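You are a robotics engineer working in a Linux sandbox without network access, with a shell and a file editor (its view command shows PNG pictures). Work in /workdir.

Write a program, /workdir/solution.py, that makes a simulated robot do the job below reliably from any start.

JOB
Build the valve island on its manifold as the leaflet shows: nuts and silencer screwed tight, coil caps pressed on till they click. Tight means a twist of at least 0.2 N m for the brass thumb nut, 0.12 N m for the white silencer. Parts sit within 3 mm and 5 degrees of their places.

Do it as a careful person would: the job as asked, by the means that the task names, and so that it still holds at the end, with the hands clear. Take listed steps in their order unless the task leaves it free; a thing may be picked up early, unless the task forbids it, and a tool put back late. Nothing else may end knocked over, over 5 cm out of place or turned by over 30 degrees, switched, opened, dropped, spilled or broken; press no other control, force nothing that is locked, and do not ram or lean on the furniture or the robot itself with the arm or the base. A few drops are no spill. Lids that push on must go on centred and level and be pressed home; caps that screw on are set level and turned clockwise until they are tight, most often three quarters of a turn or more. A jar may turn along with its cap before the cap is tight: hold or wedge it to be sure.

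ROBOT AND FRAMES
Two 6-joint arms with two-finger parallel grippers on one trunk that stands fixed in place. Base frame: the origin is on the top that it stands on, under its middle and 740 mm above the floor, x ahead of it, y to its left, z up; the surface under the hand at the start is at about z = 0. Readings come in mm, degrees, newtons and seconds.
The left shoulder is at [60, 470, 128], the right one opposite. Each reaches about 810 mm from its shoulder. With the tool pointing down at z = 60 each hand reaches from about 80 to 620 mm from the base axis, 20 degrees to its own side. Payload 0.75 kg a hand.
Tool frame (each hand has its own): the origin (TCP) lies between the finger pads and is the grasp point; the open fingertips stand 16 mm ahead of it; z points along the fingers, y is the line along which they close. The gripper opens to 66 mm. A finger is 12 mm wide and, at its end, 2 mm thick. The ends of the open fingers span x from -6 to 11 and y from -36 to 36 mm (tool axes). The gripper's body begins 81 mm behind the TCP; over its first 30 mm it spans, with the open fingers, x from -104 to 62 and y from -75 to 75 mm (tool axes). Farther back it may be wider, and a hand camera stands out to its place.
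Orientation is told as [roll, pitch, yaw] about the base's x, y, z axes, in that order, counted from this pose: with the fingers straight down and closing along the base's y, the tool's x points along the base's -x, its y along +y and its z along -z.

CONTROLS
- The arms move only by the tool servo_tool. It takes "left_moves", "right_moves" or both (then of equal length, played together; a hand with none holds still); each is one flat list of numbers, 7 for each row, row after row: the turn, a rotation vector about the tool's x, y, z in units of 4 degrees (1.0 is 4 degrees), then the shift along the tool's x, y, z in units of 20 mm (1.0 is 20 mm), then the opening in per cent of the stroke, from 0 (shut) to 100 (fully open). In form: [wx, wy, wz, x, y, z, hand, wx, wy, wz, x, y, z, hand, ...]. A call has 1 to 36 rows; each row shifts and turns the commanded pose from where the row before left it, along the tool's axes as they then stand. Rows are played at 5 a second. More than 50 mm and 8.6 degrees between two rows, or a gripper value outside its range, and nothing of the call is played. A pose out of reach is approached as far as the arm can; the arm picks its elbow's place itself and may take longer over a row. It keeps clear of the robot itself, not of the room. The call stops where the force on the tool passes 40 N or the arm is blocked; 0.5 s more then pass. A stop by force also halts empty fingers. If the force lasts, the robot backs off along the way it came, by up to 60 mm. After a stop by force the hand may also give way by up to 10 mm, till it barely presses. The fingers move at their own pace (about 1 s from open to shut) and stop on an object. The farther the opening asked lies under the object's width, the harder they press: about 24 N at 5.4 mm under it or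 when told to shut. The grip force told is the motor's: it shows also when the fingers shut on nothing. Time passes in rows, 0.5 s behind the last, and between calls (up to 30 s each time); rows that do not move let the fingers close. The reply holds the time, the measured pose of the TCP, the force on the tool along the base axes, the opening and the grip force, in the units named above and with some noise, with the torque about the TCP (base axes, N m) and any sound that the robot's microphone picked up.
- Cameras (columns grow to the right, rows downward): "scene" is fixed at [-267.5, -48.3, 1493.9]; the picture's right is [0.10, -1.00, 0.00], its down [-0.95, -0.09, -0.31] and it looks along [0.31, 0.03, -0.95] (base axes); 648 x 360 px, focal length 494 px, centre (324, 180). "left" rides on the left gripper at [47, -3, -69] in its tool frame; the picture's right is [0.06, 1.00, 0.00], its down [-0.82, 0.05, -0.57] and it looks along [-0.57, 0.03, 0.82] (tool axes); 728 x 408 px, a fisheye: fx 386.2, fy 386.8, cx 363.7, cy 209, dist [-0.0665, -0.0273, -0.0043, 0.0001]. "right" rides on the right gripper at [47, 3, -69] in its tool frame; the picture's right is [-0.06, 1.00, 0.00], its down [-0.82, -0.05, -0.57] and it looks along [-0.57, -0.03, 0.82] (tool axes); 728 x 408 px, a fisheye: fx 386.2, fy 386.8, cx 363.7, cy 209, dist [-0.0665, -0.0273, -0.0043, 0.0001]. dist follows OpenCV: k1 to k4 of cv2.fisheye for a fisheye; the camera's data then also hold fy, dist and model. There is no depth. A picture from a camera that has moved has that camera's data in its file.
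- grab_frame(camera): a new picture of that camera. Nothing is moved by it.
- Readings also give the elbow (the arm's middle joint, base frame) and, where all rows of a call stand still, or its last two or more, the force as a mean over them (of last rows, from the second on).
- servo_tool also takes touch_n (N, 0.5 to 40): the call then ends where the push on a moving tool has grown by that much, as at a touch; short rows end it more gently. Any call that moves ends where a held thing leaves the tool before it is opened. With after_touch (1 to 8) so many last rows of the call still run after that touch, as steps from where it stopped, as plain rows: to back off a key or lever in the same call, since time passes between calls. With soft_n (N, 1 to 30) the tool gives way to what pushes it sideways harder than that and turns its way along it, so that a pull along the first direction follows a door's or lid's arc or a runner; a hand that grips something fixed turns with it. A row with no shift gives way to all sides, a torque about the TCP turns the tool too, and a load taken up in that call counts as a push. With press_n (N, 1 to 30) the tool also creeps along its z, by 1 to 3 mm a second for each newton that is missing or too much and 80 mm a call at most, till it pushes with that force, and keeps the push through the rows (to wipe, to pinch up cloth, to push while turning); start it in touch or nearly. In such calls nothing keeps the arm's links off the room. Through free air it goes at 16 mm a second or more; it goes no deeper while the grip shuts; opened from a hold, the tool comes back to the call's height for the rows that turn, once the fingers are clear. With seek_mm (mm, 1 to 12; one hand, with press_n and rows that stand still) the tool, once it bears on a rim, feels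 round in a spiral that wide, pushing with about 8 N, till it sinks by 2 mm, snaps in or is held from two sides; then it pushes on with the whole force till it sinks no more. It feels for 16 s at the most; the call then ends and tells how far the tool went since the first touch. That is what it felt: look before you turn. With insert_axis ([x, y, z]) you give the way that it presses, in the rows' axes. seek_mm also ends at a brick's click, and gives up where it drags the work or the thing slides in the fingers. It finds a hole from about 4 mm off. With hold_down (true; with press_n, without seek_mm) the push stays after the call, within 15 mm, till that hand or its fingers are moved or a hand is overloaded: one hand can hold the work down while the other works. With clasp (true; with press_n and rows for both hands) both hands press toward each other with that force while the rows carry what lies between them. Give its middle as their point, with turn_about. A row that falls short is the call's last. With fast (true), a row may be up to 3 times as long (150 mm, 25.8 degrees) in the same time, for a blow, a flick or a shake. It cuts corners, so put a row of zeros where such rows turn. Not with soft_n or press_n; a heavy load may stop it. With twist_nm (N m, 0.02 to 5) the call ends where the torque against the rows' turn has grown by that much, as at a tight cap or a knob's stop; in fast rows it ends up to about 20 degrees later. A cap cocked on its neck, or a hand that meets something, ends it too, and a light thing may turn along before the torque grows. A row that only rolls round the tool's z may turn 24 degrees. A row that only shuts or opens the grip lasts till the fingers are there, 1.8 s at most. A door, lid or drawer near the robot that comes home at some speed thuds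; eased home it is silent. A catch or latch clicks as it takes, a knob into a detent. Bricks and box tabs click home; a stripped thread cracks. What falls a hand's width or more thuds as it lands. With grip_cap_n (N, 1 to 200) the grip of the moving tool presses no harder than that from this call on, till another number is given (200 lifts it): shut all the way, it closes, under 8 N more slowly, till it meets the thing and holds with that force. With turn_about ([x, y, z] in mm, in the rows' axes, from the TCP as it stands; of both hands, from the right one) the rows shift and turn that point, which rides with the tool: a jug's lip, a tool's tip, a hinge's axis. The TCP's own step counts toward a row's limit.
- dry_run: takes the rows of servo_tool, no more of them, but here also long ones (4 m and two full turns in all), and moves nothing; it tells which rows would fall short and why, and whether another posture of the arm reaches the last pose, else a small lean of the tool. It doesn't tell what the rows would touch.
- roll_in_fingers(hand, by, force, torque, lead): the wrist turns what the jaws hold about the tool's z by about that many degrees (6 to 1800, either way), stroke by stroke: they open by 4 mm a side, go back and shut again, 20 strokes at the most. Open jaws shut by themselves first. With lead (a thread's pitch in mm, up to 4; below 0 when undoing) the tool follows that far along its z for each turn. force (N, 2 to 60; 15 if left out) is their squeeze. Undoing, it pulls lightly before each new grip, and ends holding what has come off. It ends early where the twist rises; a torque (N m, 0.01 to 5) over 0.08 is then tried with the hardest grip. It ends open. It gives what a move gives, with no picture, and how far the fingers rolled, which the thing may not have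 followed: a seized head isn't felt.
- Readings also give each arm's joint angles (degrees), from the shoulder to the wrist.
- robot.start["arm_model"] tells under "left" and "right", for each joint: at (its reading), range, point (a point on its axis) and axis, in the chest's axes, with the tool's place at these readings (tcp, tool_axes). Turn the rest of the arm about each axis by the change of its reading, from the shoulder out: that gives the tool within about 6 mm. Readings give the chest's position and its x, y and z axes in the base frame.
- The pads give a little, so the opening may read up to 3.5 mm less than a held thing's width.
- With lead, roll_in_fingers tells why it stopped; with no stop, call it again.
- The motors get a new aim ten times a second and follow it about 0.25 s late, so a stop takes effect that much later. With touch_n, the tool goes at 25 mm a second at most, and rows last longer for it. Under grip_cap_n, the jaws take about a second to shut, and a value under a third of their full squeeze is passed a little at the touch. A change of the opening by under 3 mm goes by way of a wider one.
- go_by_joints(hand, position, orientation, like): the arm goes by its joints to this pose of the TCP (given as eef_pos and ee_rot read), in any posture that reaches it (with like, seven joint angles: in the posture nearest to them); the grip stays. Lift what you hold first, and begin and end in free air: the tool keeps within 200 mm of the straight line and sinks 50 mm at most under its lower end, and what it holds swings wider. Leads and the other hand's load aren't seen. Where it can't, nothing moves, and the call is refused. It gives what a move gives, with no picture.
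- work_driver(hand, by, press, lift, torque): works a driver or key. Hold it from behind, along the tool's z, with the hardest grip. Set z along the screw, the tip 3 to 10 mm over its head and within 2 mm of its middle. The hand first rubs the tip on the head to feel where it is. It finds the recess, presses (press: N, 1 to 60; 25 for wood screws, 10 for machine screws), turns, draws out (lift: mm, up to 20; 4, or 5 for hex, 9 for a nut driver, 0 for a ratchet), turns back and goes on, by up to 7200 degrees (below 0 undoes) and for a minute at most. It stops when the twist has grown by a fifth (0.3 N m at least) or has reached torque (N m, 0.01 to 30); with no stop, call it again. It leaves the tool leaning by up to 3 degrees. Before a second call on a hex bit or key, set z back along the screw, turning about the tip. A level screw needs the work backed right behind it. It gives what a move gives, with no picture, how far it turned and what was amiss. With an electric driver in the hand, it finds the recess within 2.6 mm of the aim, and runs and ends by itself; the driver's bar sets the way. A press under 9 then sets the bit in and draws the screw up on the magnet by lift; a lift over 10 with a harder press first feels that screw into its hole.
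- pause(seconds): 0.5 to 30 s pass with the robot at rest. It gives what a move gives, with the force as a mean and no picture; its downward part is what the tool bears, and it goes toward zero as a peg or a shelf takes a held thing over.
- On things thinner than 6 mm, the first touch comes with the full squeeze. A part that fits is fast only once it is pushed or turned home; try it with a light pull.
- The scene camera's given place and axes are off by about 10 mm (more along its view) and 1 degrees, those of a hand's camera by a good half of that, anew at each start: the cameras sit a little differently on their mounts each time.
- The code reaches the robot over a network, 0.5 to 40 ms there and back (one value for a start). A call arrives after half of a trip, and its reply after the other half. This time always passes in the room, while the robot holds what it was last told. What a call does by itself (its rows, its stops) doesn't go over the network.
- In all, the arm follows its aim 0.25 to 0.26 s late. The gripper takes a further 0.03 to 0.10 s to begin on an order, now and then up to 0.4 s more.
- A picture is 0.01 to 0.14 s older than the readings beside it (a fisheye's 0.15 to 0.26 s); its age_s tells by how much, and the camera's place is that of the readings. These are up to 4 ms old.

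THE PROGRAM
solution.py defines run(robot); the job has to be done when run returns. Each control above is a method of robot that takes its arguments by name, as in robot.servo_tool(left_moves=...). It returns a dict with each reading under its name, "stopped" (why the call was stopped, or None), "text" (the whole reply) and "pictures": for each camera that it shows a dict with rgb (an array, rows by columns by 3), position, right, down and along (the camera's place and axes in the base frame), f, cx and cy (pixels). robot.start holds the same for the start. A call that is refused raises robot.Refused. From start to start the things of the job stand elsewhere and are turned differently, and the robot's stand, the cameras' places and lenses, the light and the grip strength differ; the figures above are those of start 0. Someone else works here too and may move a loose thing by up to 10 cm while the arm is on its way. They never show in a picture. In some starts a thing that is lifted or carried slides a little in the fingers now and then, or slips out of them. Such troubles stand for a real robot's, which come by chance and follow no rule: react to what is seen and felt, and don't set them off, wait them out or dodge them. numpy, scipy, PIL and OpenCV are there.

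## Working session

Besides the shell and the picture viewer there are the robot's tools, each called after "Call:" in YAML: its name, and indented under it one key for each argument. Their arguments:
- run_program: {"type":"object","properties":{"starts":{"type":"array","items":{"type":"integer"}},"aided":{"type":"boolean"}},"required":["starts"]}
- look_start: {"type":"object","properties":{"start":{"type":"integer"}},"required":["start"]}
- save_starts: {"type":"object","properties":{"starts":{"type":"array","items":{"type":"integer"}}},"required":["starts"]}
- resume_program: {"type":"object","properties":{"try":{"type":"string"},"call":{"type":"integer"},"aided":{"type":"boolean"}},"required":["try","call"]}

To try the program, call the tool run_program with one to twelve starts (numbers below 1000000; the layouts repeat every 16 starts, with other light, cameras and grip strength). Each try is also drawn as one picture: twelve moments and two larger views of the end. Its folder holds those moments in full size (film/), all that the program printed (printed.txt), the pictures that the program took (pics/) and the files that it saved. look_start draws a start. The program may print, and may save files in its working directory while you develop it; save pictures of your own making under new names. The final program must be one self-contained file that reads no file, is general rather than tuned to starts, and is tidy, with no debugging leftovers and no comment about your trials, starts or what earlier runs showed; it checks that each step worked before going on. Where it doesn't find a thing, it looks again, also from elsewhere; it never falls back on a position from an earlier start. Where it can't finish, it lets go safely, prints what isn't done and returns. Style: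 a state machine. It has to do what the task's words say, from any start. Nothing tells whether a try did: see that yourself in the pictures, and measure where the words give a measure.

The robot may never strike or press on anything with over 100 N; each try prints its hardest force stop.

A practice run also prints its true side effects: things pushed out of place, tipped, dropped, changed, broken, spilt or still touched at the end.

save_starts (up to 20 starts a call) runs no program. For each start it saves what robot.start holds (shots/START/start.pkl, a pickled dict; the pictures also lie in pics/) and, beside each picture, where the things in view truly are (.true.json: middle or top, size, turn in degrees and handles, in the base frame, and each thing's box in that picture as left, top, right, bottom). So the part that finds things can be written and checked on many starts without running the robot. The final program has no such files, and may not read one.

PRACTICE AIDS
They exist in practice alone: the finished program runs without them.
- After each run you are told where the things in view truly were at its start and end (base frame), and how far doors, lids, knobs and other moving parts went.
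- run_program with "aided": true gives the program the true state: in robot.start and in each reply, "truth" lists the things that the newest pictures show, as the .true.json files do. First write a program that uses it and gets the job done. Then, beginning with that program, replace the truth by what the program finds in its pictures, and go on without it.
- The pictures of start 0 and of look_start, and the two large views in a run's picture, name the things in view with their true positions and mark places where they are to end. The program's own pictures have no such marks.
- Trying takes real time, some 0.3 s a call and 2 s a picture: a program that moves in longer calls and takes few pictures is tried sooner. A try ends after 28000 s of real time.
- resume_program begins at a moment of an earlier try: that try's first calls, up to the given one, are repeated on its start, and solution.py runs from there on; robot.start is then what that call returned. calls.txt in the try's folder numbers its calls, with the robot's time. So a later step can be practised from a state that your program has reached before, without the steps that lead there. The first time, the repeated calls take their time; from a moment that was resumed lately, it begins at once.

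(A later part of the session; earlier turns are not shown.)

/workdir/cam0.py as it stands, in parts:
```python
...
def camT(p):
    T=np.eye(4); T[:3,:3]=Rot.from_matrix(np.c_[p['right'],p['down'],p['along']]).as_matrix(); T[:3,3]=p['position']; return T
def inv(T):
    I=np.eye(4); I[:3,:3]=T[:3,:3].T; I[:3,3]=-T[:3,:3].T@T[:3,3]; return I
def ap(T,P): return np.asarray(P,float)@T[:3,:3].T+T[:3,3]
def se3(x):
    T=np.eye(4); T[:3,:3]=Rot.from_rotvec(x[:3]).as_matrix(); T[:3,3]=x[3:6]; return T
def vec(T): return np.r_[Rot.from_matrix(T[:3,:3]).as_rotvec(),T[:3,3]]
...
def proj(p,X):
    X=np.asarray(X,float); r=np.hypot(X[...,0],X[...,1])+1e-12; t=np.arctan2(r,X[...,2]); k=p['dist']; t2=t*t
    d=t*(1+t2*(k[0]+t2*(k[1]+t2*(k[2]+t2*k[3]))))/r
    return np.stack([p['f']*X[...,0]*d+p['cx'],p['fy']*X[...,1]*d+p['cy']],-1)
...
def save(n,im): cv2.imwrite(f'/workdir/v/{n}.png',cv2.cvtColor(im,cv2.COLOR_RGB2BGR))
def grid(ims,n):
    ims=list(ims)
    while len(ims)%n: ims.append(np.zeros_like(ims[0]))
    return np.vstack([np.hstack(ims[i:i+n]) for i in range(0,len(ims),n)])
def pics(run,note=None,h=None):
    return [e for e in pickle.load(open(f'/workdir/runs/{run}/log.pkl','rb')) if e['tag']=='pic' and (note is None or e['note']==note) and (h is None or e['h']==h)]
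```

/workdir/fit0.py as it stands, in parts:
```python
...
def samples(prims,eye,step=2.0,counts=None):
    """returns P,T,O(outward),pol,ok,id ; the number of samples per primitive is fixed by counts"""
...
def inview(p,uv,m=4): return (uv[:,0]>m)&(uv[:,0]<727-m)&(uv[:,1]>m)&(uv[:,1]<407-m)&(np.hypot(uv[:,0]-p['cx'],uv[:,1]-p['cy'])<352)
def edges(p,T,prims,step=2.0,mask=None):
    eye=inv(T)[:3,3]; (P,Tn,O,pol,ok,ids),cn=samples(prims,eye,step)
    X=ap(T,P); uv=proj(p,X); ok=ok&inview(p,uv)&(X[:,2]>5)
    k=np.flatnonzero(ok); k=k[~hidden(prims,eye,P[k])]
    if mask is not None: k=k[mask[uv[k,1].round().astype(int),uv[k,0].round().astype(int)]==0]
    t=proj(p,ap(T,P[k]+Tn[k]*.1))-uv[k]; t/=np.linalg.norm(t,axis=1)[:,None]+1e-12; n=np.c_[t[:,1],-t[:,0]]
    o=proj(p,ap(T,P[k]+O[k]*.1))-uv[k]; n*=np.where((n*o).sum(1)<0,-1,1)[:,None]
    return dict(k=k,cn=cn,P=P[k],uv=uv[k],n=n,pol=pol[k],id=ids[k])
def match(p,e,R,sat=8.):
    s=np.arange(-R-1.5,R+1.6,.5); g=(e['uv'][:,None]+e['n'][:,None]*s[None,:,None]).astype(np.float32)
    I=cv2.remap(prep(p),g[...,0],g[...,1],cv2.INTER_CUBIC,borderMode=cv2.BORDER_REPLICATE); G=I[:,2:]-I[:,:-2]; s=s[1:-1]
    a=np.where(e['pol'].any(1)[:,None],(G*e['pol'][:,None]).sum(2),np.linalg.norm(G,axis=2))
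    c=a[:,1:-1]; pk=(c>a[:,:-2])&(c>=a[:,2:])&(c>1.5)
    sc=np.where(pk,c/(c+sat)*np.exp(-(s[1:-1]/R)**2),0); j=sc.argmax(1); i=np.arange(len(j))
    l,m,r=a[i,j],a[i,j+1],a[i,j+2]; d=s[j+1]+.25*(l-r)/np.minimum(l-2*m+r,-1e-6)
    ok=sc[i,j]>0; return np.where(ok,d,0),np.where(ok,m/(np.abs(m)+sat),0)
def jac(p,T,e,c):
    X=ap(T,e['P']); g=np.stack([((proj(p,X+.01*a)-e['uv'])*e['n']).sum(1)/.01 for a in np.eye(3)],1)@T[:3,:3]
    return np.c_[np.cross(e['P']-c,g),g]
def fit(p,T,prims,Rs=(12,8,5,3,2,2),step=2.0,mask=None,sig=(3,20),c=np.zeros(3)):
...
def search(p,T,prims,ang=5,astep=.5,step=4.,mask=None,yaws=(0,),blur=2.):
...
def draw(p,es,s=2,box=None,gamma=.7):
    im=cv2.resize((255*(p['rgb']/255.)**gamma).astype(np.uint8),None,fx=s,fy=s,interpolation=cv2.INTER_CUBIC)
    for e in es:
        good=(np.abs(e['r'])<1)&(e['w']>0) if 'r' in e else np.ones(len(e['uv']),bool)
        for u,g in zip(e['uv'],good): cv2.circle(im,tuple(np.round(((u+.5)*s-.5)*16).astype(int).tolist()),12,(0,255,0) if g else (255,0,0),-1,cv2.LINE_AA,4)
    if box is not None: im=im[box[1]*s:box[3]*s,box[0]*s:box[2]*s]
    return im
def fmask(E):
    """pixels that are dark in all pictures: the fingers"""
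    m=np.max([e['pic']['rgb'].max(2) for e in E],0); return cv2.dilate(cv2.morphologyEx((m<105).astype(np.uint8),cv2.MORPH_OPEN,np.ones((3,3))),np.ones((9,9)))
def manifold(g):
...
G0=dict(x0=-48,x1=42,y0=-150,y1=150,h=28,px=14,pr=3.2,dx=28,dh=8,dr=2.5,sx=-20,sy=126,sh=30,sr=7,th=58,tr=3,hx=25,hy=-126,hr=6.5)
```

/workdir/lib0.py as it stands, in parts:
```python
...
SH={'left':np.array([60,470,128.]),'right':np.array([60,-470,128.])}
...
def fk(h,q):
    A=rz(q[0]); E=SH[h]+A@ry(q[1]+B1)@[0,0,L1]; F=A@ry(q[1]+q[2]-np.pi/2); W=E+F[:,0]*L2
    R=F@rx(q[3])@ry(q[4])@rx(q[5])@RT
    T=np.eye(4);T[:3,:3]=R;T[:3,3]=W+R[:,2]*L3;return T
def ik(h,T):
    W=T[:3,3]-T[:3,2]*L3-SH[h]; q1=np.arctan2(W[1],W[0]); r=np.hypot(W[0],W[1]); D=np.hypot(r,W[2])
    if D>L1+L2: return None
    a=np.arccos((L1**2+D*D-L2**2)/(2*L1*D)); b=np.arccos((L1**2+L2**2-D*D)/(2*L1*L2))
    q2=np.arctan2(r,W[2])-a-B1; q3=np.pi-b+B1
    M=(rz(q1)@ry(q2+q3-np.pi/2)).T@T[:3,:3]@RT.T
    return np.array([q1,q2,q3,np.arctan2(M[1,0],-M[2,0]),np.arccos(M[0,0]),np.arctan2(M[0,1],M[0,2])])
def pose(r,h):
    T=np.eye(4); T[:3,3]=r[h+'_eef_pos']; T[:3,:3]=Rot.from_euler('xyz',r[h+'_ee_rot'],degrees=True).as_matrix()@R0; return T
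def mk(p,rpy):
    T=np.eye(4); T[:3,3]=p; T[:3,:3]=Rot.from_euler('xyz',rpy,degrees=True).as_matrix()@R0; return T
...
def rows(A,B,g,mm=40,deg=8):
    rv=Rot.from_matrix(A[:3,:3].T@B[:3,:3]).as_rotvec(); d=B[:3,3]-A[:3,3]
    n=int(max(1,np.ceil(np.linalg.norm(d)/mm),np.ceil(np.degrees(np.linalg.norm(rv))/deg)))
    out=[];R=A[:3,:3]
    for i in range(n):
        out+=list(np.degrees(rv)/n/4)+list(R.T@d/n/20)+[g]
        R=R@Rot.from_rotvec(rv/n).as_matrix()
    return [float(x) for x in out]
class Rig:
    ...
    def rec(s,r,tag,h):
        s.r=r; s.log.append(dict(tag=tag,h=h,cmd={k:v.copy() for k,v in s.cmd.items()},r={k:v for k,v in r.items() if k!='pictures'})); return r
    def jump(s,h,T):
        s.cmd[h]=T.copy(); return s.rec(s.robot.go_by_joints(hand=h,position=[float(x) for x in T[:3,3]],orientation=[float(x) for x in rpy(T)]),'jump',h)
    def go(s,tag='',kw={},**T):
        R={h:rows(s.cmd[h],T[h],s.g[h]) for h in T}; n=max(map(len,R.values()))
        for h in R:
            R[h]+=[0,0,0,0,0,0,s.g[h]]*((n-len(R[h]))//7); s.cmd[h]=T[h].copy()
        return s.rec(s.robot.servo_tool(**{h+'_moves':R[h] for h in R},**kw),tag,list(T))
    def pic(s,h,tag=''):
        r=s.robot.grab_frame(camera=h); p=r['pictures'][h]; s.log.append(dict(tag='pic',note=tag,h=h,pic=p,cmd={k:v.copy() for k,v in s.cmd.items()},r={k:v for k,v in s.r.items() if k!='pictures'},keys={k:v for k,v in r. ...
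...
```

View /workdir/v/a.png

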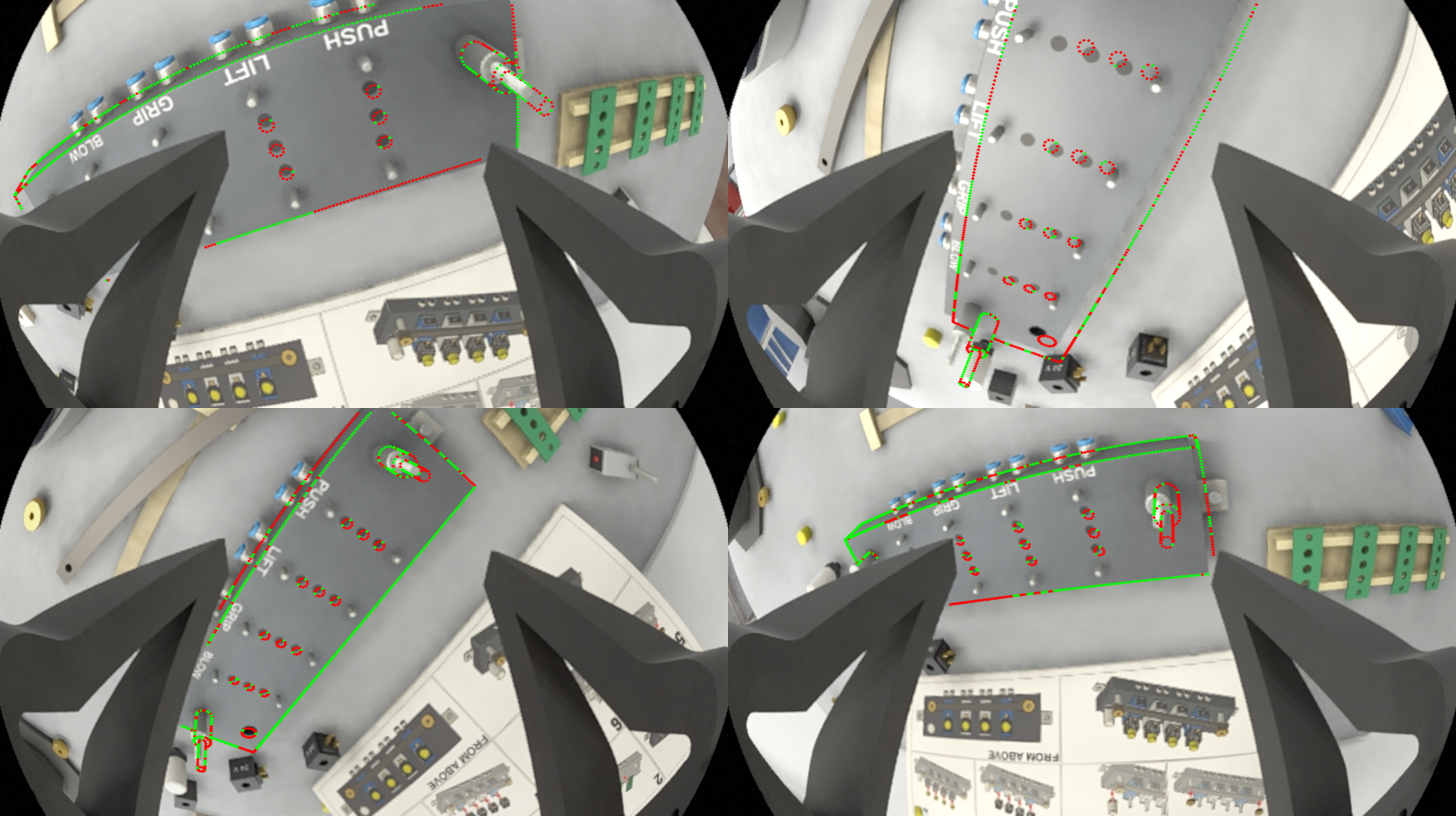

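```bash
cd /workdir; cat >> fit0.py <<'E'
def refine(build,g,free,views,Rs=(8,6,4,3,2,2),step=2.,verbose=True,sig=(5,30),c=np.zeros(3)):
    """views: dicts with p,T,mask ; optimises geometry g[free] and every T"""
    g=dict(g); m=len(free); W=np.diag([1/np.radians(sig[0])**2]*3+[1/sig[1]**2]*3)
    for R in Rs:
        D=[]
        for v in views:
            p,T=v['p'],v['T']; b=(lambda g:build(g,v)) if build.__code__.co_argcount==2 else build
            e=edges(p,T,b(g),step,v.get('mask')); d,w=match(p,e,R); J=jac(p,T,e,np.zeros(3)); eye=inv(T)[:3,3]; K=[]
            for k in free:
                P=samples(b({**g,k:g[k]+.01}),eye,step,e['cn'])[0][0][e['k']]; K.append(((proj(p,ap(T,P))-e['uv'])*e['n']).sum(1)/.01)
            D.append([e,d,w,J,np.array(K).T.reshape(len(d),m),np.zeros(6)])
        y=np.zeros(m)
        for s in (R/2,R/3,R/4,R/5):
            s=max(s,.4); A=np.eye(m)*.02; bb=np.zeros(m); S=[]
            for e,d,w,J,K,x in D:
                r=d-J@x-K@y; ww=w/(1+(r/s)**2)**2/s**2/4; Hi=np.linalg.inv(J.T@(J*ww[:,None])+W); B=J.T@(K*ww[:,None]); a=J.T@(ww*d)
                A+=K.T@(K*ww[:,None])-B.T@Hi@B; bb+=K.T@(ww*d)-B.T@Hi@a; S.append((Hi,B,a))
            y=np.linalg.solve(A,bb)
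            for dd,(Hi,B,a) in zip(D,S): dd[5]=Hi@(a-B@y); dd[0]['H']=np.linalg.inv(Hi)
        for k,dy in zip(free,y): g[k]+=dy
        for v,(e,d,w,J,K,x) in zip(views,D):
            v['T']=v['T']@se3(x); r=d-J@x-K@y; e.update(r=r,w=w,q=((np.abs(r)<1)*w).mean()); v['e']=e
    if verbose: print({k:(round(float(g[k]),2),round(float(s),2)) for k,s in zip(free,np.sqrt(np.diag(np.linalg.inv(A))))},np.mean([v['e']['q'] for v in views]))
    return g
E
cat > an3.py <<'E'
from fit0 import *
G0.update(x0=-46,x1=46,th=52)
V=[]
for run,M in (('005_start0',(280,-50)),('005_start7',(330,0)),('005_start13',(330,-50))):
  for h in SH:
    E=pics(run,'manifold',h); mask=fmask(E)
    for e in E:
        p=e['pic']; T=inv(camT(p))@se3([0,0,0,*M,28]); v,T=search(p,T,manifold(G0),mask=mask,yaws=(-4,-2,0,2,4),ang=6,astep=.6)
        T,f=fit(p,T,manifold(G0),mask=mask); V.append(dict(p=p,T=T,mask=mask,q=f['q'],run=run,h=h,r=e['r'],cmd=e['cmd'][h],M=M)); del p['f32']
pickle.dump(V,open('v/V.pkl','wb'))
W=sorted(V,key=lambda v:-v['q'])[:40]
g=refine(manifold,G0,[k for k in G0 if k not in('dx','dh','dr')],W,Rs=(10,8,8,6,6,4,4,3,2,2)); pickle.dump(g,open('v/g.pkl','wb'))
save('a',grid([draw(v['p'],[v['e']],1) for v in W[::10]],2))
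E
time python3 an3.py
```

```text
{'x0': (-46.86, 0.03), 'x1': (46.43, 0.03), 'y0': (-150.53, 0.07), 'y1': (150.24, 0.07), 'h': (32.53, 0.15), 'px': (14.64, 0.02), 'pr': (3.38, 0.01), 'sx': (-22.88, 0.04), 'sy': (124.79, 0.05), 'sh': (27.32, 0.08), 'sr': (7.17, 0.02), 'th': (51.51, 0.12), 'tr': (2.97, 0.02), 'hx': (27.82, 0.05), 'hy': (-124.82, 0.07), 'hr': (6.79, 0.03)} 0.6376767454738459
real	2m4.594s
user	2m5.105s
sys	0m3.303s
```

View /workdir/v/a.png

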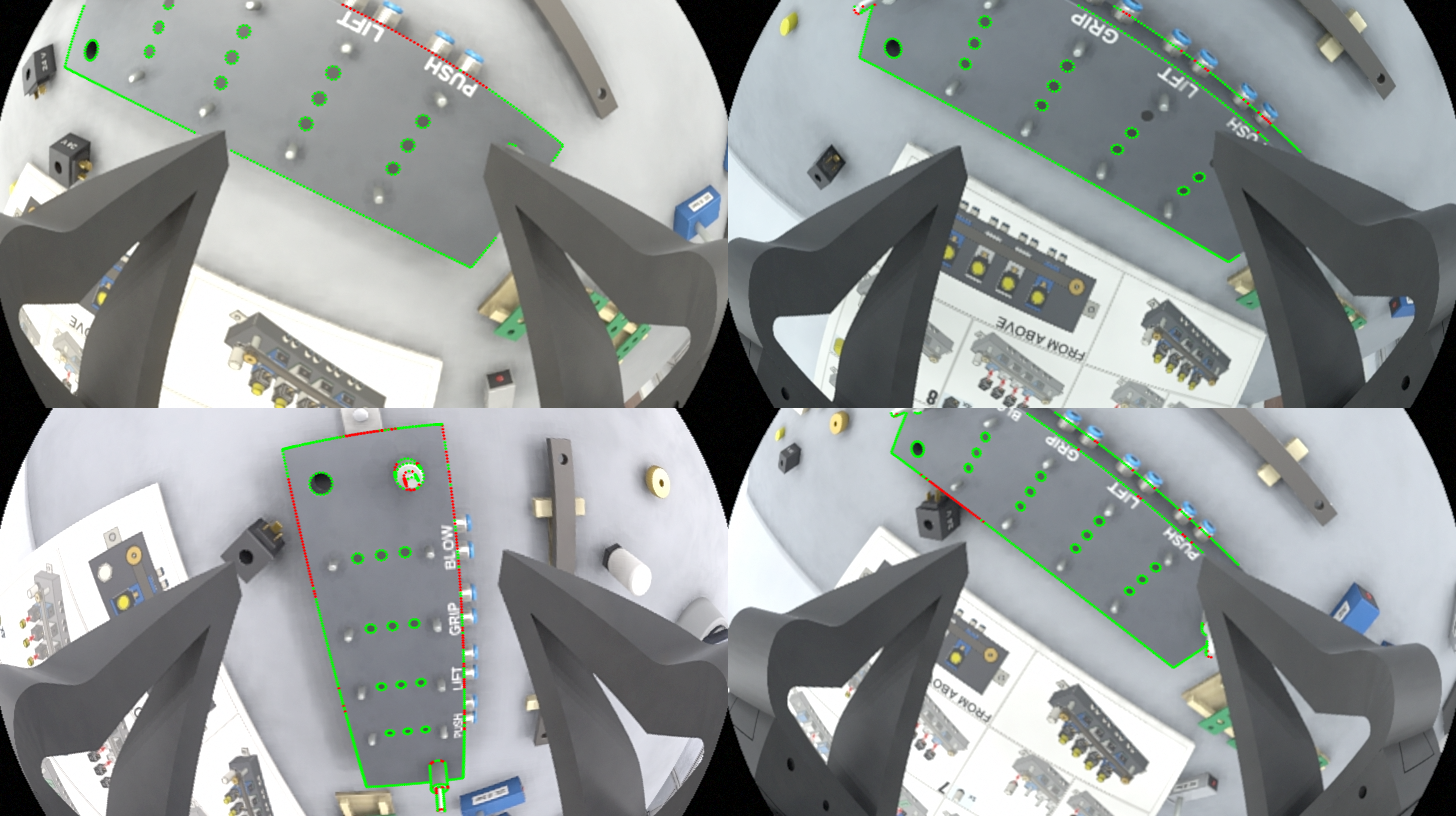

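```bash
cd /workdir; cat > an4.py <<'E'
from fit0 import *
V=pickle.load(open('v/V.pkl','rb')); g=pickle.load(open('v/g.pkl','rb')); pr=manifold(g)
for v in V:
    p=v['p']; T,f=fit(p,v['T'],pr,mask=v['mask'])
    if f['q']<.5:
        s,T2=search(p,inv(camT(p))@se3([0,0,0,*v['M'],32]),pr,mask=v['mask'],yaws=(-4,-2,0,2,4),ang=7,astep=.6); T2,f2=fit(p,T2,pr,mask=v['mask'])
        if f2['q']>f['q']: T,f=T2,f2
    v['T']=T; v['q']=f['q']; v['e']=f; del p['f32']
print(np.sort([v['q'] for v in V]))
V=[v for v in V if v['q']>.45]
g=refine(manifold,g,[k for k in G0 if k not in('dx','dh','dr')],V,Rs=(4,3,2,2))
for v in V: v['p'].pop('f32')
pickle.dump(V,open('v/V2.pkl','wb'));pickle.dump(g,open('v/g.pkl','wb'))
# intrinsics check per run/hand
for run in ('005_start0','005_start7','005_start13'):
  for h in SH:
    W=[v for v in V if v['run']==run and v['h']==h]; A=np.zeros((5,5));b=np.zeros(5); rr=[]
    for v in W:
        p,e=v['p'],v['e']; e2=edges(p,v['T'],manifold(g),2.,v['mask']); d,w=match(p,e2,2); p.pop('f32'); J=jac(p,v['T'],e2,np.zeros(3)); X=ap(v['T'],e2['P']); K=[]
        for ch in ({'f':p['f']+1},{'fy':p['fy']+1},{'cx':p['cx']+1},{'cy':p['cy']+1},{'dist':p['dist']+[.01,0,0,0]}): K.append(((proj({**p,**ch},X)-e2['uv'])*e2['n']).sum(1))
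        K=np.array(K).T; ww=w/(1+(d/.6)**2)**2; Hi=np.linalg.inv(J.T@(J*ww[:,None])); B=J.T@(K*ww[:,None]); A+=K.T@(K*ww[:,None])-B.T@Hi@B; b+=K.T@(ww*d)-B.T@Hi@(J.T@(ww*d)); rr+=list(d[w>.3])
    print(run,h,len(W),np.linalg.solve(A,b),np.sqrt(np.diag(np.linalg.inv(A)))*.4,np.median(np.abs(rr)))
E
time python3 an4.py
```

```text
[0.2  0.22 0.27 0.27 0.28 0.28 0.29 0.29 0.31 0.32 0.32 0.32 0.34 0.35 0.35 0.37 0.37 0.39 0.39 0.4  0.41 0.44 0.44 0.44 0.45 0.48 0.49 0.49 0.49 0.5  0.5  0.5  0.51 0.51 0.51 0.51 0.52 0.52 0.52
 0.52 0.52 0.53 0.53 0.53 0.53 0.53 0.53 0.54 0.54 0.54 0.54 0.54 0.54 0.55 0.55 0.55 0.55 0.55 0.55 0.55 0.55 0.55 0.55 0.56 0.56 0.56 0.56 0.56 0.56 0.56 0.57 0.57 0.57 0.57 0.57 0.57 0.57 0.57
 0.57 0.57 0.58 0.58 0.58 0.58 0.58 0.58 0.58 0.58 0.58 0.58 0.58 0.58 0.58 0.58 0.58 0.58 0.58 0.58 0.59 0.59 0.59 0.59 0.59 0.6  0.6  0.6  0.6  0.6  0.61 0.61 0.61 0.61 0.61 0.62 0.62 0.62 0.62
 0.63 0.63 0.63 0.63 0.63 0.63 0.63 0.64 0.64 0.64 0.64 0.64 0.64 0.64 0.64 0.65 0.65 0.66 0.66 0.67 0.67 0.67 0.67 0.67 0.68 0.68 0.68 0.68 0.69 0.69 0.7  0.7  0.7  0.7  0.7  0.71 0.72 0.72 0.76]
{'x0': (-46.87, 0.02), 'x1': (46.51, 0.02), 'y0': (-150.45, 0.04), 'y1': (150.29, 0.04), 'h': (32.45, 0.1), 'px': (14.65, 0.01), 'pr': (3.4, 0.01), 'sx': (-22.86, 0.02), 'sy': (124.81, 0.03), 'sh': (27.27, 0.04), 'sr': (7.15, 0.01), 'th': (51.46, 0.07), 'tr': (2.93, 0.01), 'hx': (27.86, 0.03), 'hy': (-124.77, 0.04), 'hr': (6.79, 0.02)} 0.593889194603604
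005_start0 left 21 [-0.28 -0.47  0.23 -0.31 -0.03] [0.22 0.25 0.22 0.21 0.05] 0.2042918115231699
005_start0 right 24 [-0.12 -0.07 -0.13 -0.1  -0.07] [0.19 0.2  0.2  0.18 0.04] 0.22960226795333366
005_start7 left 16 [-0.04 -0.12  0.53 -0.25 -0.07] [0.27 0.32 0.32 0.3  0.06] 0.2170074820015115
005_start7 right 26 [-0.23 -0.11 -0.01 -0.27 -0.09] [0.21 0.22 0.2  0.19 0.04] 0.21996129325008462
005_start13 left 20 [-0.86 -0.75  0.65  0.16  0.08] [0.23 0.24 0.25 0.22 0.05] 0.23194985962730985
005_start13 right 24 [-0.27  0.18  0.04 -0.03 -0.06] [0.18 0.2  0.23 0.2  0.04] 0.2565431012162223
real	1m37.456s
user	1m35.461s
sys	0m3.314s
```

```bash
cd /workdir; cat > an5.py <<'E'
from fit0 import *
V=pickle.load(open('v/V2.pkl','rb'))
for v in V:
    v['p']={k:x for k,x in v['p'].items() if k!='rgb'}; v['mask']=None; v['e']={'H':v['e']['H'],'q':v['e']['q']}
pickle.dump(V,open('v/V3.pkl','wb'))
E
python3 an5.py; cat > an6.py <<'E'
from fit0 import *
V=pickle.load(open('v/V3.pkl','rb'))
def grav(q):
    a=q[1]+B1; f=q[1]+q[2]-np.pi/2; R=ry(f)@rx(q[3])@ry(q[4]); t=R[0,0]
    return np.array([0,(np.sin(a)*306*1.6+np.cos(f)*300*1.1+t*100*.6)/500,(np.cos(f)*300*1.1+t*100*.6)/400,0,t,0])
for run in ('005_start0','005_start7','005_start13'):
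  for h in SH:
    W=[v for v in V if v['run']==run and v['h']==h]
    X0=se3(np.mean([vec(inv(pose(v['r'],h))@camT(v['p'])) for v in W],0))
    Q=[ik(h,pose(v['r'],h)) for v in W]; S=[np.degrees(ik(h,v['cmd'])-q)+[0,.7,.5,0,0,0] for v,q in zip(W,Q)]
    def err(x,mode):
        M=se3([0,0,x[2]/57.3,x[0]+W[0]['M'][0],x[1]+W[0]['M'][1],32]); X=X0@se3(np.r_[x[3:6]/57.3,x[6:9]]); out=[]
        for v,q,s in zip(W,Q,S):
            dq=np.r_[0,x[9:13],0]
            if mode>=1: dq=dq+grav(q)*np.r_[0,x[13],x[14],0,x[15],0]
            if mode>=2: dq=dq+np.tanh(s/.1)*x[16:22]
            if mode>=3: dq=dq+(q-np.mean(Q,0))*x[22:28]
            T=fk(h,q+dq/57.3); Tt=M@inv(v['T'])@inv(X); out.append(np.r_[np.degrees(Rot.from_matrix(Tt[:3,:3]@T[:3,:3].T).as_rotvec()),Tt[:3,3]-T[:3,3]])
        return np.array(out)
    for mode in (0,1,2,3):
        r=least_squares(lambda x:np.r_[(err(x,mode)*[4,4,4,1,1,1]).ravel(),x*np.r_[.01,.01,.01,[.3]*3,[.05]*3,[.1]*19]],np.zeros(28),loss='soft_l1')
        print(run[4:],h,mode,err(r.x,mode).std(0),'M',r.x[:3],'X',r.x[3:9],'dq',r.x[9:13],(r.x[13:16] if mode==1 else r.x[16:22] if mode==2 else r.x[22:] if mode==3 else ''))
E
time python3 an6.py
```

```text
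start0 left 0 [0.06 0.14 0.05 0.36 1.1  0.93] M [-10.13  -6.96  -0.08] X [-0.06 -0.97  2.38  2.95  2.35 -6.72] dq [-0.    0.09  0.33 -0.08] 
start0 left 1 [0.07 0.15 0.05 0.37 1.04 0.91] M [-10.19  -6.45  -0.03] X [-0.04 -0.96  2.33  2.93  2.33 -6.63] dq [-0.49 -1.07  0.35 -0.12] [ 0.28  1.63 -0.45]
start0 left 2 [0.07 0.15 0.06 0.37 1.01 0.91] M [-10.3   -6.26  -0.05] X [-0.04 -0.97  2.34  2.93  2.17 -6.4 ] dq [-0.63 -1.25  0.35 -0.11] [ 0.03 -0.01  0.    0.    0.01  0.02]
start0 left 3 [0.08 0.15 0.05 0.37 0.34 0.37] M [-10.04  -4.17   0.13] X [-0.11 -0.88  2.26  2.72 -1.2   0.06] dq [-2.53  2.3   0.31  0.95] [1.94 1.01 1.83 0.37 1.08 0.05]
start0 right 0 [0.12 0.16 0.06 0.47 1.23 0.93] M [-19.29   6.07   1.51] X [-0.14  1.38 -1.43  4.38 -1.72  2.27] dq [ 0.35 -0.18  4.42 -0.21] 
start0 right 1 [0.09 0.15 0.06 0.52 1.17 0.88] M [-20.04   4.23   1.37] X [-0.12  1.32 -1.31  4.31 -1.96  2.74] dq [-0.56  1.65  4.41 -0.3 ] [ 0.46 -1.67  0.23]
start0 right 2 [0.1  0.15 0.06 0.52 1.09 0.91] M [-19.83   4.55   1.36] X [-0.13  1.3  -1.31  4.3  -1.91  2.8 ] dq [-0.52  1.37  4.4  -0.27] [0.01 0.02 0.06 0.04 0.03 0.03]
start0 right 3 [0.08 0.14 0.1  0.4  0.63 0.39] M [-19.89   5.05   1.26] X [-0.09  1.19 -1.13  4.62 -4.17  7.72] dq [-2.2   0.51  4.42  0.72] [1.38 0.4  1.83 0.45 1.36 0.14]
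start7 left 0 [0.09 0.12 0.07 0.52 1.   1.37] M [-23.09 -13.71  -0.36] X [ -0.01  -3.91   4.26   5.96   1.43 -11.49] dq [-0.57  0.07 -3.27  1.44] 
start7 left 1 [0.09 0.13 0.07 0.51 1.01 1.29] M [-23.1  -13.67  -0.34] X [  0.03  -3.91   4.24   5.87   1.3  -11.21] dq [-1.2  -3.15 -3.26  1.48] [ 0.48  3.9  -0.25]
start7 left 2 [0.08 0.13 0.06 0.46 0.98 1.31] M [-23.02 -13.58  -0.3 ] X [  0.03  -3.89   4.21   5.72   1.17 -10.79] dq [-1.29 -2.96 -3.26  1.54] [-0.06  0.02  0.04 -0.04  0.05 -0.01]
start7 left 3 [0.09 0.11 0.07 0.54 0.45 0.51] M [-22.77 -14.51  -0.46] X [-0.01 -3.93  4.39  5.78 -0.06 -7.93] dq [-2.92  2.73 -3.32  2.29] [0.86 0.57 2.28 0.41 1.14 0.  ]
start7 right 0 [0.09 0.21 0.06 0.51 1.22 0.92] M [-0.97 -9.82 -0.54] X [ -0.15  -1.36   1.7    3.42   3.25 -12.05] dq [ 0.43 -0.35 -2.55 -0.8 ] 
start7 right 1 [0.07 0.21 0.07 0.53 1.2  0.92] M [ -1.22 -10.5   -0.6 ] X [ -0.14  -1.38   1.75   3.42   3.22 -11.9 ] dq [-0.02 -0.14 -2.56 -0.86] [ 0.23  0.04 -0.31]
start7 right 2 [0.08 0.21 0.06 0.56 1.1  0.86] M [ -1.14 -10.06  -0.59] X [ -0.14  -1.37   1.75   3.52   3.08 -11.73] dq [ 0.22 -0.19 -2.55 -0.73] [0.02 0.07 0.14 0.02 0.07 0.01]
start7 right 3 [0.07 0.19 0.09 0.48 0.34 0.36] M [ -0.9  -11.08  -0.75] X [-0.19 -1.44  1.83  3.62  0.76 -6.36] dq [-1.16 -0.39 -2.52  0.16] [1.53 1.38 1.92 0.26 1.62 0.12]
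start13 left 0 [0.06 0.15 0.08 0.54 0.94 1.15] M [-1.36 -6.96  0.48] X [  0.01   0.39  -0.71   2.43   3.93 -18.13] dq [ 0.22 -0.44  0.48 -1.94] 
start13 left 1 [0.09 0.15 0.07 0.53 0.87 0.99] M [-2.   -5.82  0.36] X [  0.02   0.32  -0.62   2.64   3.66 -17.73] dq [-1.33 -2.67  0.47 -2.05] [ 0.89  3.28 -0.54]
start13 left 2 [0.1  0.14 0.07 0.53 0.88 0.99] M [-1.99 -5.94  0.36] X [  0.01   0.32  -0.62   2.61   3.7  -17.81] dq [-1.33 -2.62  0.47 -2.04] [-0.01 -0.   -0.03  0.03 -0.01 -0.  ]
start13 left 3 [0.07 0.13 0.06 0.39 0.28 0.52] M [-2.12 -4.55  0.43] X [ -0.03   0.36  -0.64   2.38   0.17 -11.3 ] dq [-2.66  1.55  0.44 -1.15] [1.97 1.25 1.87 0.23 1.13 0.08]
start13 right 0 [0.11 0.19 0.11 0.4  1.23 1.06] M [-23.28  -1.81  -0.  ] X [-0.38 -0.65  0.79 -0.08 -0.88 -6.91] dq [-0.4   0.3   1.33  2.56] 
start13 right 1 [0.1  0.2  0.11 0.4  1.27 0.88] M [-23.42  -2.21  -0.07] X [-0.39 -0.69  0.83 -0.1  -0.89 -6.82] dq [-0.49  3.9   1.34  2.53] [ 0.01 -4.3  -0.06]
start13 right 2 [0.11 0.17 0.09 0.41 1.22 0.86] M [-23.25  -2.07  -0.1 ] X [-0.39 -0.73  0.85 -0.13 -0.69 -6.86] dq [-0.71  2.4   1.37  2.53] [0.03 0.   0.11 0.02 0.08 0.12]
start13 right 3 [0.09 0.18 0.11 0.43 0.53 0.47] M [-23.7   -2.85  -0.22] X [-0.35 -0.79  0.98  0.05 -3.19 -1.2 ] dq [-1.95  1.07  1.33  3.51] [ 1.43  1.45  1.95 -0.26  1.54  0.11]
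real	1m20.830s
user	1m20.884s
sys	0m0.104s
```

```bash
cd /workdir; python3 - <<'E'
s=open('an6.py').read()
s=s.replace("Tt=M@inv(v['T'])@inv(X);","Ts=v['T'].copy(); Ts[:3,3]*=.96+x[28]/100; Tt=M@inv(Ts)@inv(X);").replace("[.1]*19]],np.zeros(28)","[.1]*20]],np.zeros(29)").replace("W[0]['M'][1],32]","W[0]['M'][1],31]").replace("(0,1,2,3)","(0,3)").replace("'M',r.x[:3]","'s',r.x[28:],'M',r.x[:3]").replace("r.x[22:]","r.x[22:28]")
open('an6.py','w').write(s)
E
OMP_NUM_THREADS=1 python3 an6.py
```

```text
start0 left 0 [0.06 0.15 0.05 0.33 0.23 0.32] s [0.37] M [-9.74 -5.08  0.17] X [-0.05 -0.84  2.17  2.36  0.22  1.76] dq [-0.08  0.24  0.34 -0.14] 
start0 left 3 [0.06 0.14 0.05 0.31 0.2  0.28] s [0.58] M [-9.65 -5.25  0.17] X [-0.07 -0.84  2.18  2.4   0.2   1.64] dq [ 0.13  1.34  0.32 -0.05] [ 0.36  0.21  0.28  0.2   0.28 -0.02]
start0 right 0 [0.12 0.16 0.07 0.32 0.21 0.36] s [0.08] M [-19.89   3.74   1.41] X [-0.14  1.33 -1.36  4.27 -3.61 11.37] dq [ 0.03  0.25  4.43 -0.34] 
start0 right 3 [0.08 0.12 0.08 0.36 0.22 0.34] s [0.31] M [-19.7    3.87   1.38] X [-0.13  1.33 -1.32  4.26 -3.29 10.82] dq [ 0.41 -0.77  4.44 -0.38] [ 0.13  0.55  0.29  0.45 -0.06  0.04]
start7 left 0 [0.09 0.13 0.07 0.49 0.41 0.57] s [-0.08] M [-23.22 -12.48  -0.36] X [-0.   -3.92  4.26  5.37 -0.61 -2.73] dq [-0.42  0.13 -3.26  1.24] 
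start7 left 3 [0.07 0.1  0.06 0.43 0.39 0.45] s [-0.62] M [-22.48 -13.69  -0.38] X [-0.01 -3.92  4.32  5.3  -0.08 -2.68] dq [ 0.52  2.49 -3.31  1.19] [-0.41  0.    0.05  0.55 -0.4  -0.06]
start7 right 0 [0.09 0.21 0.07 0.46 0.23 0.4 ] s [0.21] M [ -0.27 -11.02  -0.68] X [-0.16 -1.44  1.81  3.37  1.8  -3.27] dq [ 0.36 -0.12 -2.53 -0.95] 
start7 right 3 [0.07 0.2  0.08 0.44 0.26 0.36] s [1.52] M [ -0.33 -10.71  -0.7 ] X [-0.18 -1.44  1.82  3.46  1.54 -4.43] dq [ 0.7  -1.06 -2.52 -0.58] [0.52 1.   0.8  0.18 0.76 0.06]
start13 left 0 [0.06 0.15 0.06 0.32 0.18 0.44] s [0.06] M [-1.88 -5.18  0.41] X [ 0.    0.36 -0.66  2.3   2.04 -9.39] dq [-0.03  0.14  0.46 -2.27] 
start13 left 3 [0.05 0.14 0.06 0.34 0.16 0.43] s [0.93] M [-1.88 -5.08  0.43] X [-0.01  0.36 -0.67  2.29  1.39 -9.39] dq [-0.43  1.16  0.46 -1.98] [0.6  0.43 0.51 0.17 0.34 0.01]
start13 right 0 [0.11 0.19 0.12 0.41 0.41 0.52] s [0.04] M [-22.52  -3.32  -0.03] X [-0.38 -0.66  0.8  -0.24 -2.11  1.91] dq [-0.35  0.39  1.33  2.42] 
start13 right 3 [0.1  0.17 0.09 0.44 0.35 0.44] s [0.83] M [-22.7   -3.23  -0.12] X [-0.36 -0.71  0.89 -0.11 -2.12  1.08] dq [0.7  0.11 1.33 2.54] [ 0.21  1.37  0.48 -0.31  0.49  0.03]
```

```bash
cd /workdir
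cat > an7.py <<'E'
from fit0 import *
E=pics('005_start7','manifold','right'); mask=fmask(E)|fmask(pics('005_start13','manifold','left')); p=E[0]['pic']; X=inv(pose(E[0]['r'],'right'))@camT(p)
h='right'; gx,gy=np.mgrid[-20:650:20,-600:41:20]; P=np.c_[gx.ravel(),gy.ravel(),0*gx.ravel()+10.]
P=P[(np.hypot(P[:,0]-60,P[:,1]+470)>115)&~((P[:,0]<60)&(P[:,1]<-400))&~((P[:,0]>520)&(P[:,1]>-130))]
C=[];S=[]
for x in range(100,460,40):
 for y in range(-500,-80,40):
  for z in (260,300,340):
   for yaw in range(-120,150,30):
    for pitch in (0,15,30):
      T=mk([x,y,z],[0,pitch,yaw]); q=ik(h,T)
      if q is None or q[4]>np.radians(118) or abs(q[5])>2.7 or q[1]<-.9 or q[2]>2.3 or q[2]<.4 or np.hypot(x-60,y+470)<170: continue
      Tc=T@X; Xc=ap(inv(Tc),P); uv=proj(p,Xc); ok=inview(p,uv,18)&(np.hypot(uv[:,0]-364,uv[:,1]-209)<320)&(np.linalg.norm(Xc,axis=1)<540)
      k=np.flatnonzero(ok); ok[k]=(mask[uv[k,1].astype(int),uv[k,0].astype(int)]==0)&(mask[np.minimum(407,uv[k,1].astype(int)+12),uv[k,0].astype(int)]==0)
      C.append((x,y,z,pitch,yaw)); S.append(ok)
S=np.array(S); print(S.shape)
for n in (4,5):
  best=None
  for rep in range(10):
    sel=list(np.random.randint(len(S),size=n))
    for it in range(4*n):
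        o=sel[:it%n]+sel[it%n+1:]; c=S[o].sum(0); sel[it%n]=(S@np.where(c==0,1,np.where(c==1,.08,0)).astype(np.float32)).argmax()
    c=S[sel].sum(0); v=(c>0).mean()+.08*(c>1).mean()
    if best is None or v>best[0]: best=(v,(c>0).mean(),(c>1).mean(),[C[i] for i in sel],P[c==0][:,:2].astype(int).tolist())
  print(best)
E
time python3 an7.py
```

```text
(4347, 962)
(np.float64(1.0446569646569648), np.float64(0.9937629937629938), np.float64(0.6361746361746362), [(420, -420, 340, 30, 90), (220, -140, 340, 30, -90), (300, -340, 340, 15, -90), (300, -260, 300, 15, 60)], [[60, -600], [80, -600], [260, -60], [620, -160], [640, -480], [640, -460]])
(np.float64(1.065114345114345), np.float64(1.0), np.float64(0.8139293139293139), [(220, -140, 340, 30, -90), (340, -380, 300, 15, -30), (300, -300, 300, 15, 120), (300, -300, 300, 15, 60), (300, -420, 300, 30, -90)], [])
real	0m4.392s
user	0m5.373s
sys	0m0.224s
```

```bash
cd /workdir; python3 - <<'E'
from cam0 import *
p=pickle.load(open('shots/0/start.pkl','rb'))['pictures']['scene']
for u,v,z in ((352.7,243.3,10),(443,226.3,10),(416.7,176,45),(422.7,197.5,14),(414,248,14),(411.5,155,30)):
    d=camT(p)[:3,:3]@[(u-p['cx'])/p['f'],(v-p['cy'])/p['f'],1]; print(p['position']+d*(z-p['position'][2])/d[2])
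E
cat > solution.py <<'E'
import sys; sys.path.insert(0,'/workdir')
from lib0 import *
CAM=np.array([47,0,-69.]); 
def view(h,tgt,yaw,pitch,roll,dist,off=-12):
    T=mk([0,0,0],[roll,pitch,yaw]); a=np.radians(34.7+off); d=np.array([-np.sin(a),0,np.cos(a)])
    T[:3,3]=np.array(tgt)-T[:3,:3]@(CAM+d*dist); return T
def travel(g,h,T):
    """joint-space path as rows"""
    a,b=ik(h,g.cmd[h]),ik(h,T); n=max(1,int(np.ceil(np.abs(b-a).max()/np.radians(3))))
    P=[fk(h,a+(b-a)*i/n) for i in range(1,n+1)]; R=[]; last=g.cmd[h]; prev=last
    for t in P+[None]:
        if t is None or len(rows(last,t,100,45,8.3))>7:
            R+=rows(last,prev,g.g[h],45,8.3); last=prev
        prev=t
    R+=[0,0,0,0,0,0,g.g[h]]; g.cmd[h]=T.copy()
    for i in range(0,len(R),252): g.rec(g.robot.servo_tool(**{h+'_moves':R[i:i+252]}),'travel',h)
def run(robot):
    t0=time.time()
    g=Rig(robot); rng=np.random.default_rng(1)
    P=sorted([t['centre'] for t in robot.start['truth'] if 'plate' in t['name']],key=lambda c:c[1])
    M=np.array([round(P[2][0]/10)*10-60,round((P[2][1]-283)/50)*50-55,31.])
    g.log.append(dict(tag='M',M=M,truth=robot.start['truth']))
    park={'left':mk([300,400,300],[0,0,0]),'right':mk([300,-400,300],[0,0,0])}
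    for h in SH: g.jump(h,park[h])
    for h,sg in (('left',1),('right',-1)):
        for x,y,z,pitch,yaw in [(300,300,300,15,120),(300,300,300,15,60),(340,380,300,15,-30),(300,420,300,30,-90),(220,140,340,30,-90),(240,110,290,10,30)]:
            travel(g,h,mk([x,sg*y,z],[0,pitch,-sg*yaw])); g.pic(h,'survey')
        for dy,yaw,pitch,dist in [(30,70,0,230),(50,0,5,200),(60,-60,10,220)]:
            for k in range(20):
                T=view(h,M+[0,sg*(dy+5*k),0],-sg*yaw,pitch,0,dist); q=ik(h,T)
                if q is not None and q[2]>.45: break
            travel(g,h,T); g.pic(h,'manifold')
        travel(g,h,mk([250,sg*250,200],[0,25,0])); g.pic(h,'fingers')
        g.g[h]=35; g.go('grip',**{h:g.cmd[h]}); g.pic(h,'fingers'); g.g[h]=100; g.go('grip',**{h:g.cmd[h]})
        if abs(robot.start['left_eef_pos'][0]-311.4)+abs(robot.start['right_eef_pos'][0]-258.8)<2:
            items={'left':[('blue',(174,288,30)),('silver',(227,413,30)),('plate',(330,227,16)),('bar',(140,-10,10))],'right':[('coil',(291,-343,15)),('cap',(204,-302,7)),('silencer',(265,-272,25)),('nut',(52,-92,6)),('bar',(140,-10,10))]}[h]
            for name,c in items:
                n=0
                for yaw in range(-160,260,45):
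                    for k in range(30):
                        T=view(h,c,-sg*yaw+rng.uniform(-10,10),rng.uniform(-35,-15) if (yaw//45)%2 else rng.uniform(-10,10),0,(165 if name in('blue','silver') else 200 if name=='bar' else 145)+k*2,rng.uniform(-18,-5)); q=ik(h,T)
                        if q is not None and .45<q[2]<2.6 and abs(q[5])<2.9 and q[4]<2.1 and q[1]>-.9 and T[2,3]>(105 if h=='left' else 85) and 90<T[0,3]<335 and np.hypot(T[0,3]-60,T[1,3]-sg*470)>190:
                            if n==0: U=T.copy(); U[2,3]+=30; travel(g,h,U if ik(h,U) is not None else T)
                            travel(g,h,T); g.pic(h,name); n+=1; break
                U=g.cmd[h].copy(); U[2,3]+=30
                if ik(h,U) is not None: travel(g,h,U)
        travel(g,h,park[h])
    g.save(); print('end',time.time()-t0)
E
```

```text
[  21.93 -107.53   10.  ]
[ 101.14 -378.66   10.  ]
[ 243.63 -286.39   45.  ]
[ 185.74 -312.82   14.  ]
[  24.79 -292.32   14.  ]
[ 317.51 -269.73   30.  ]
```

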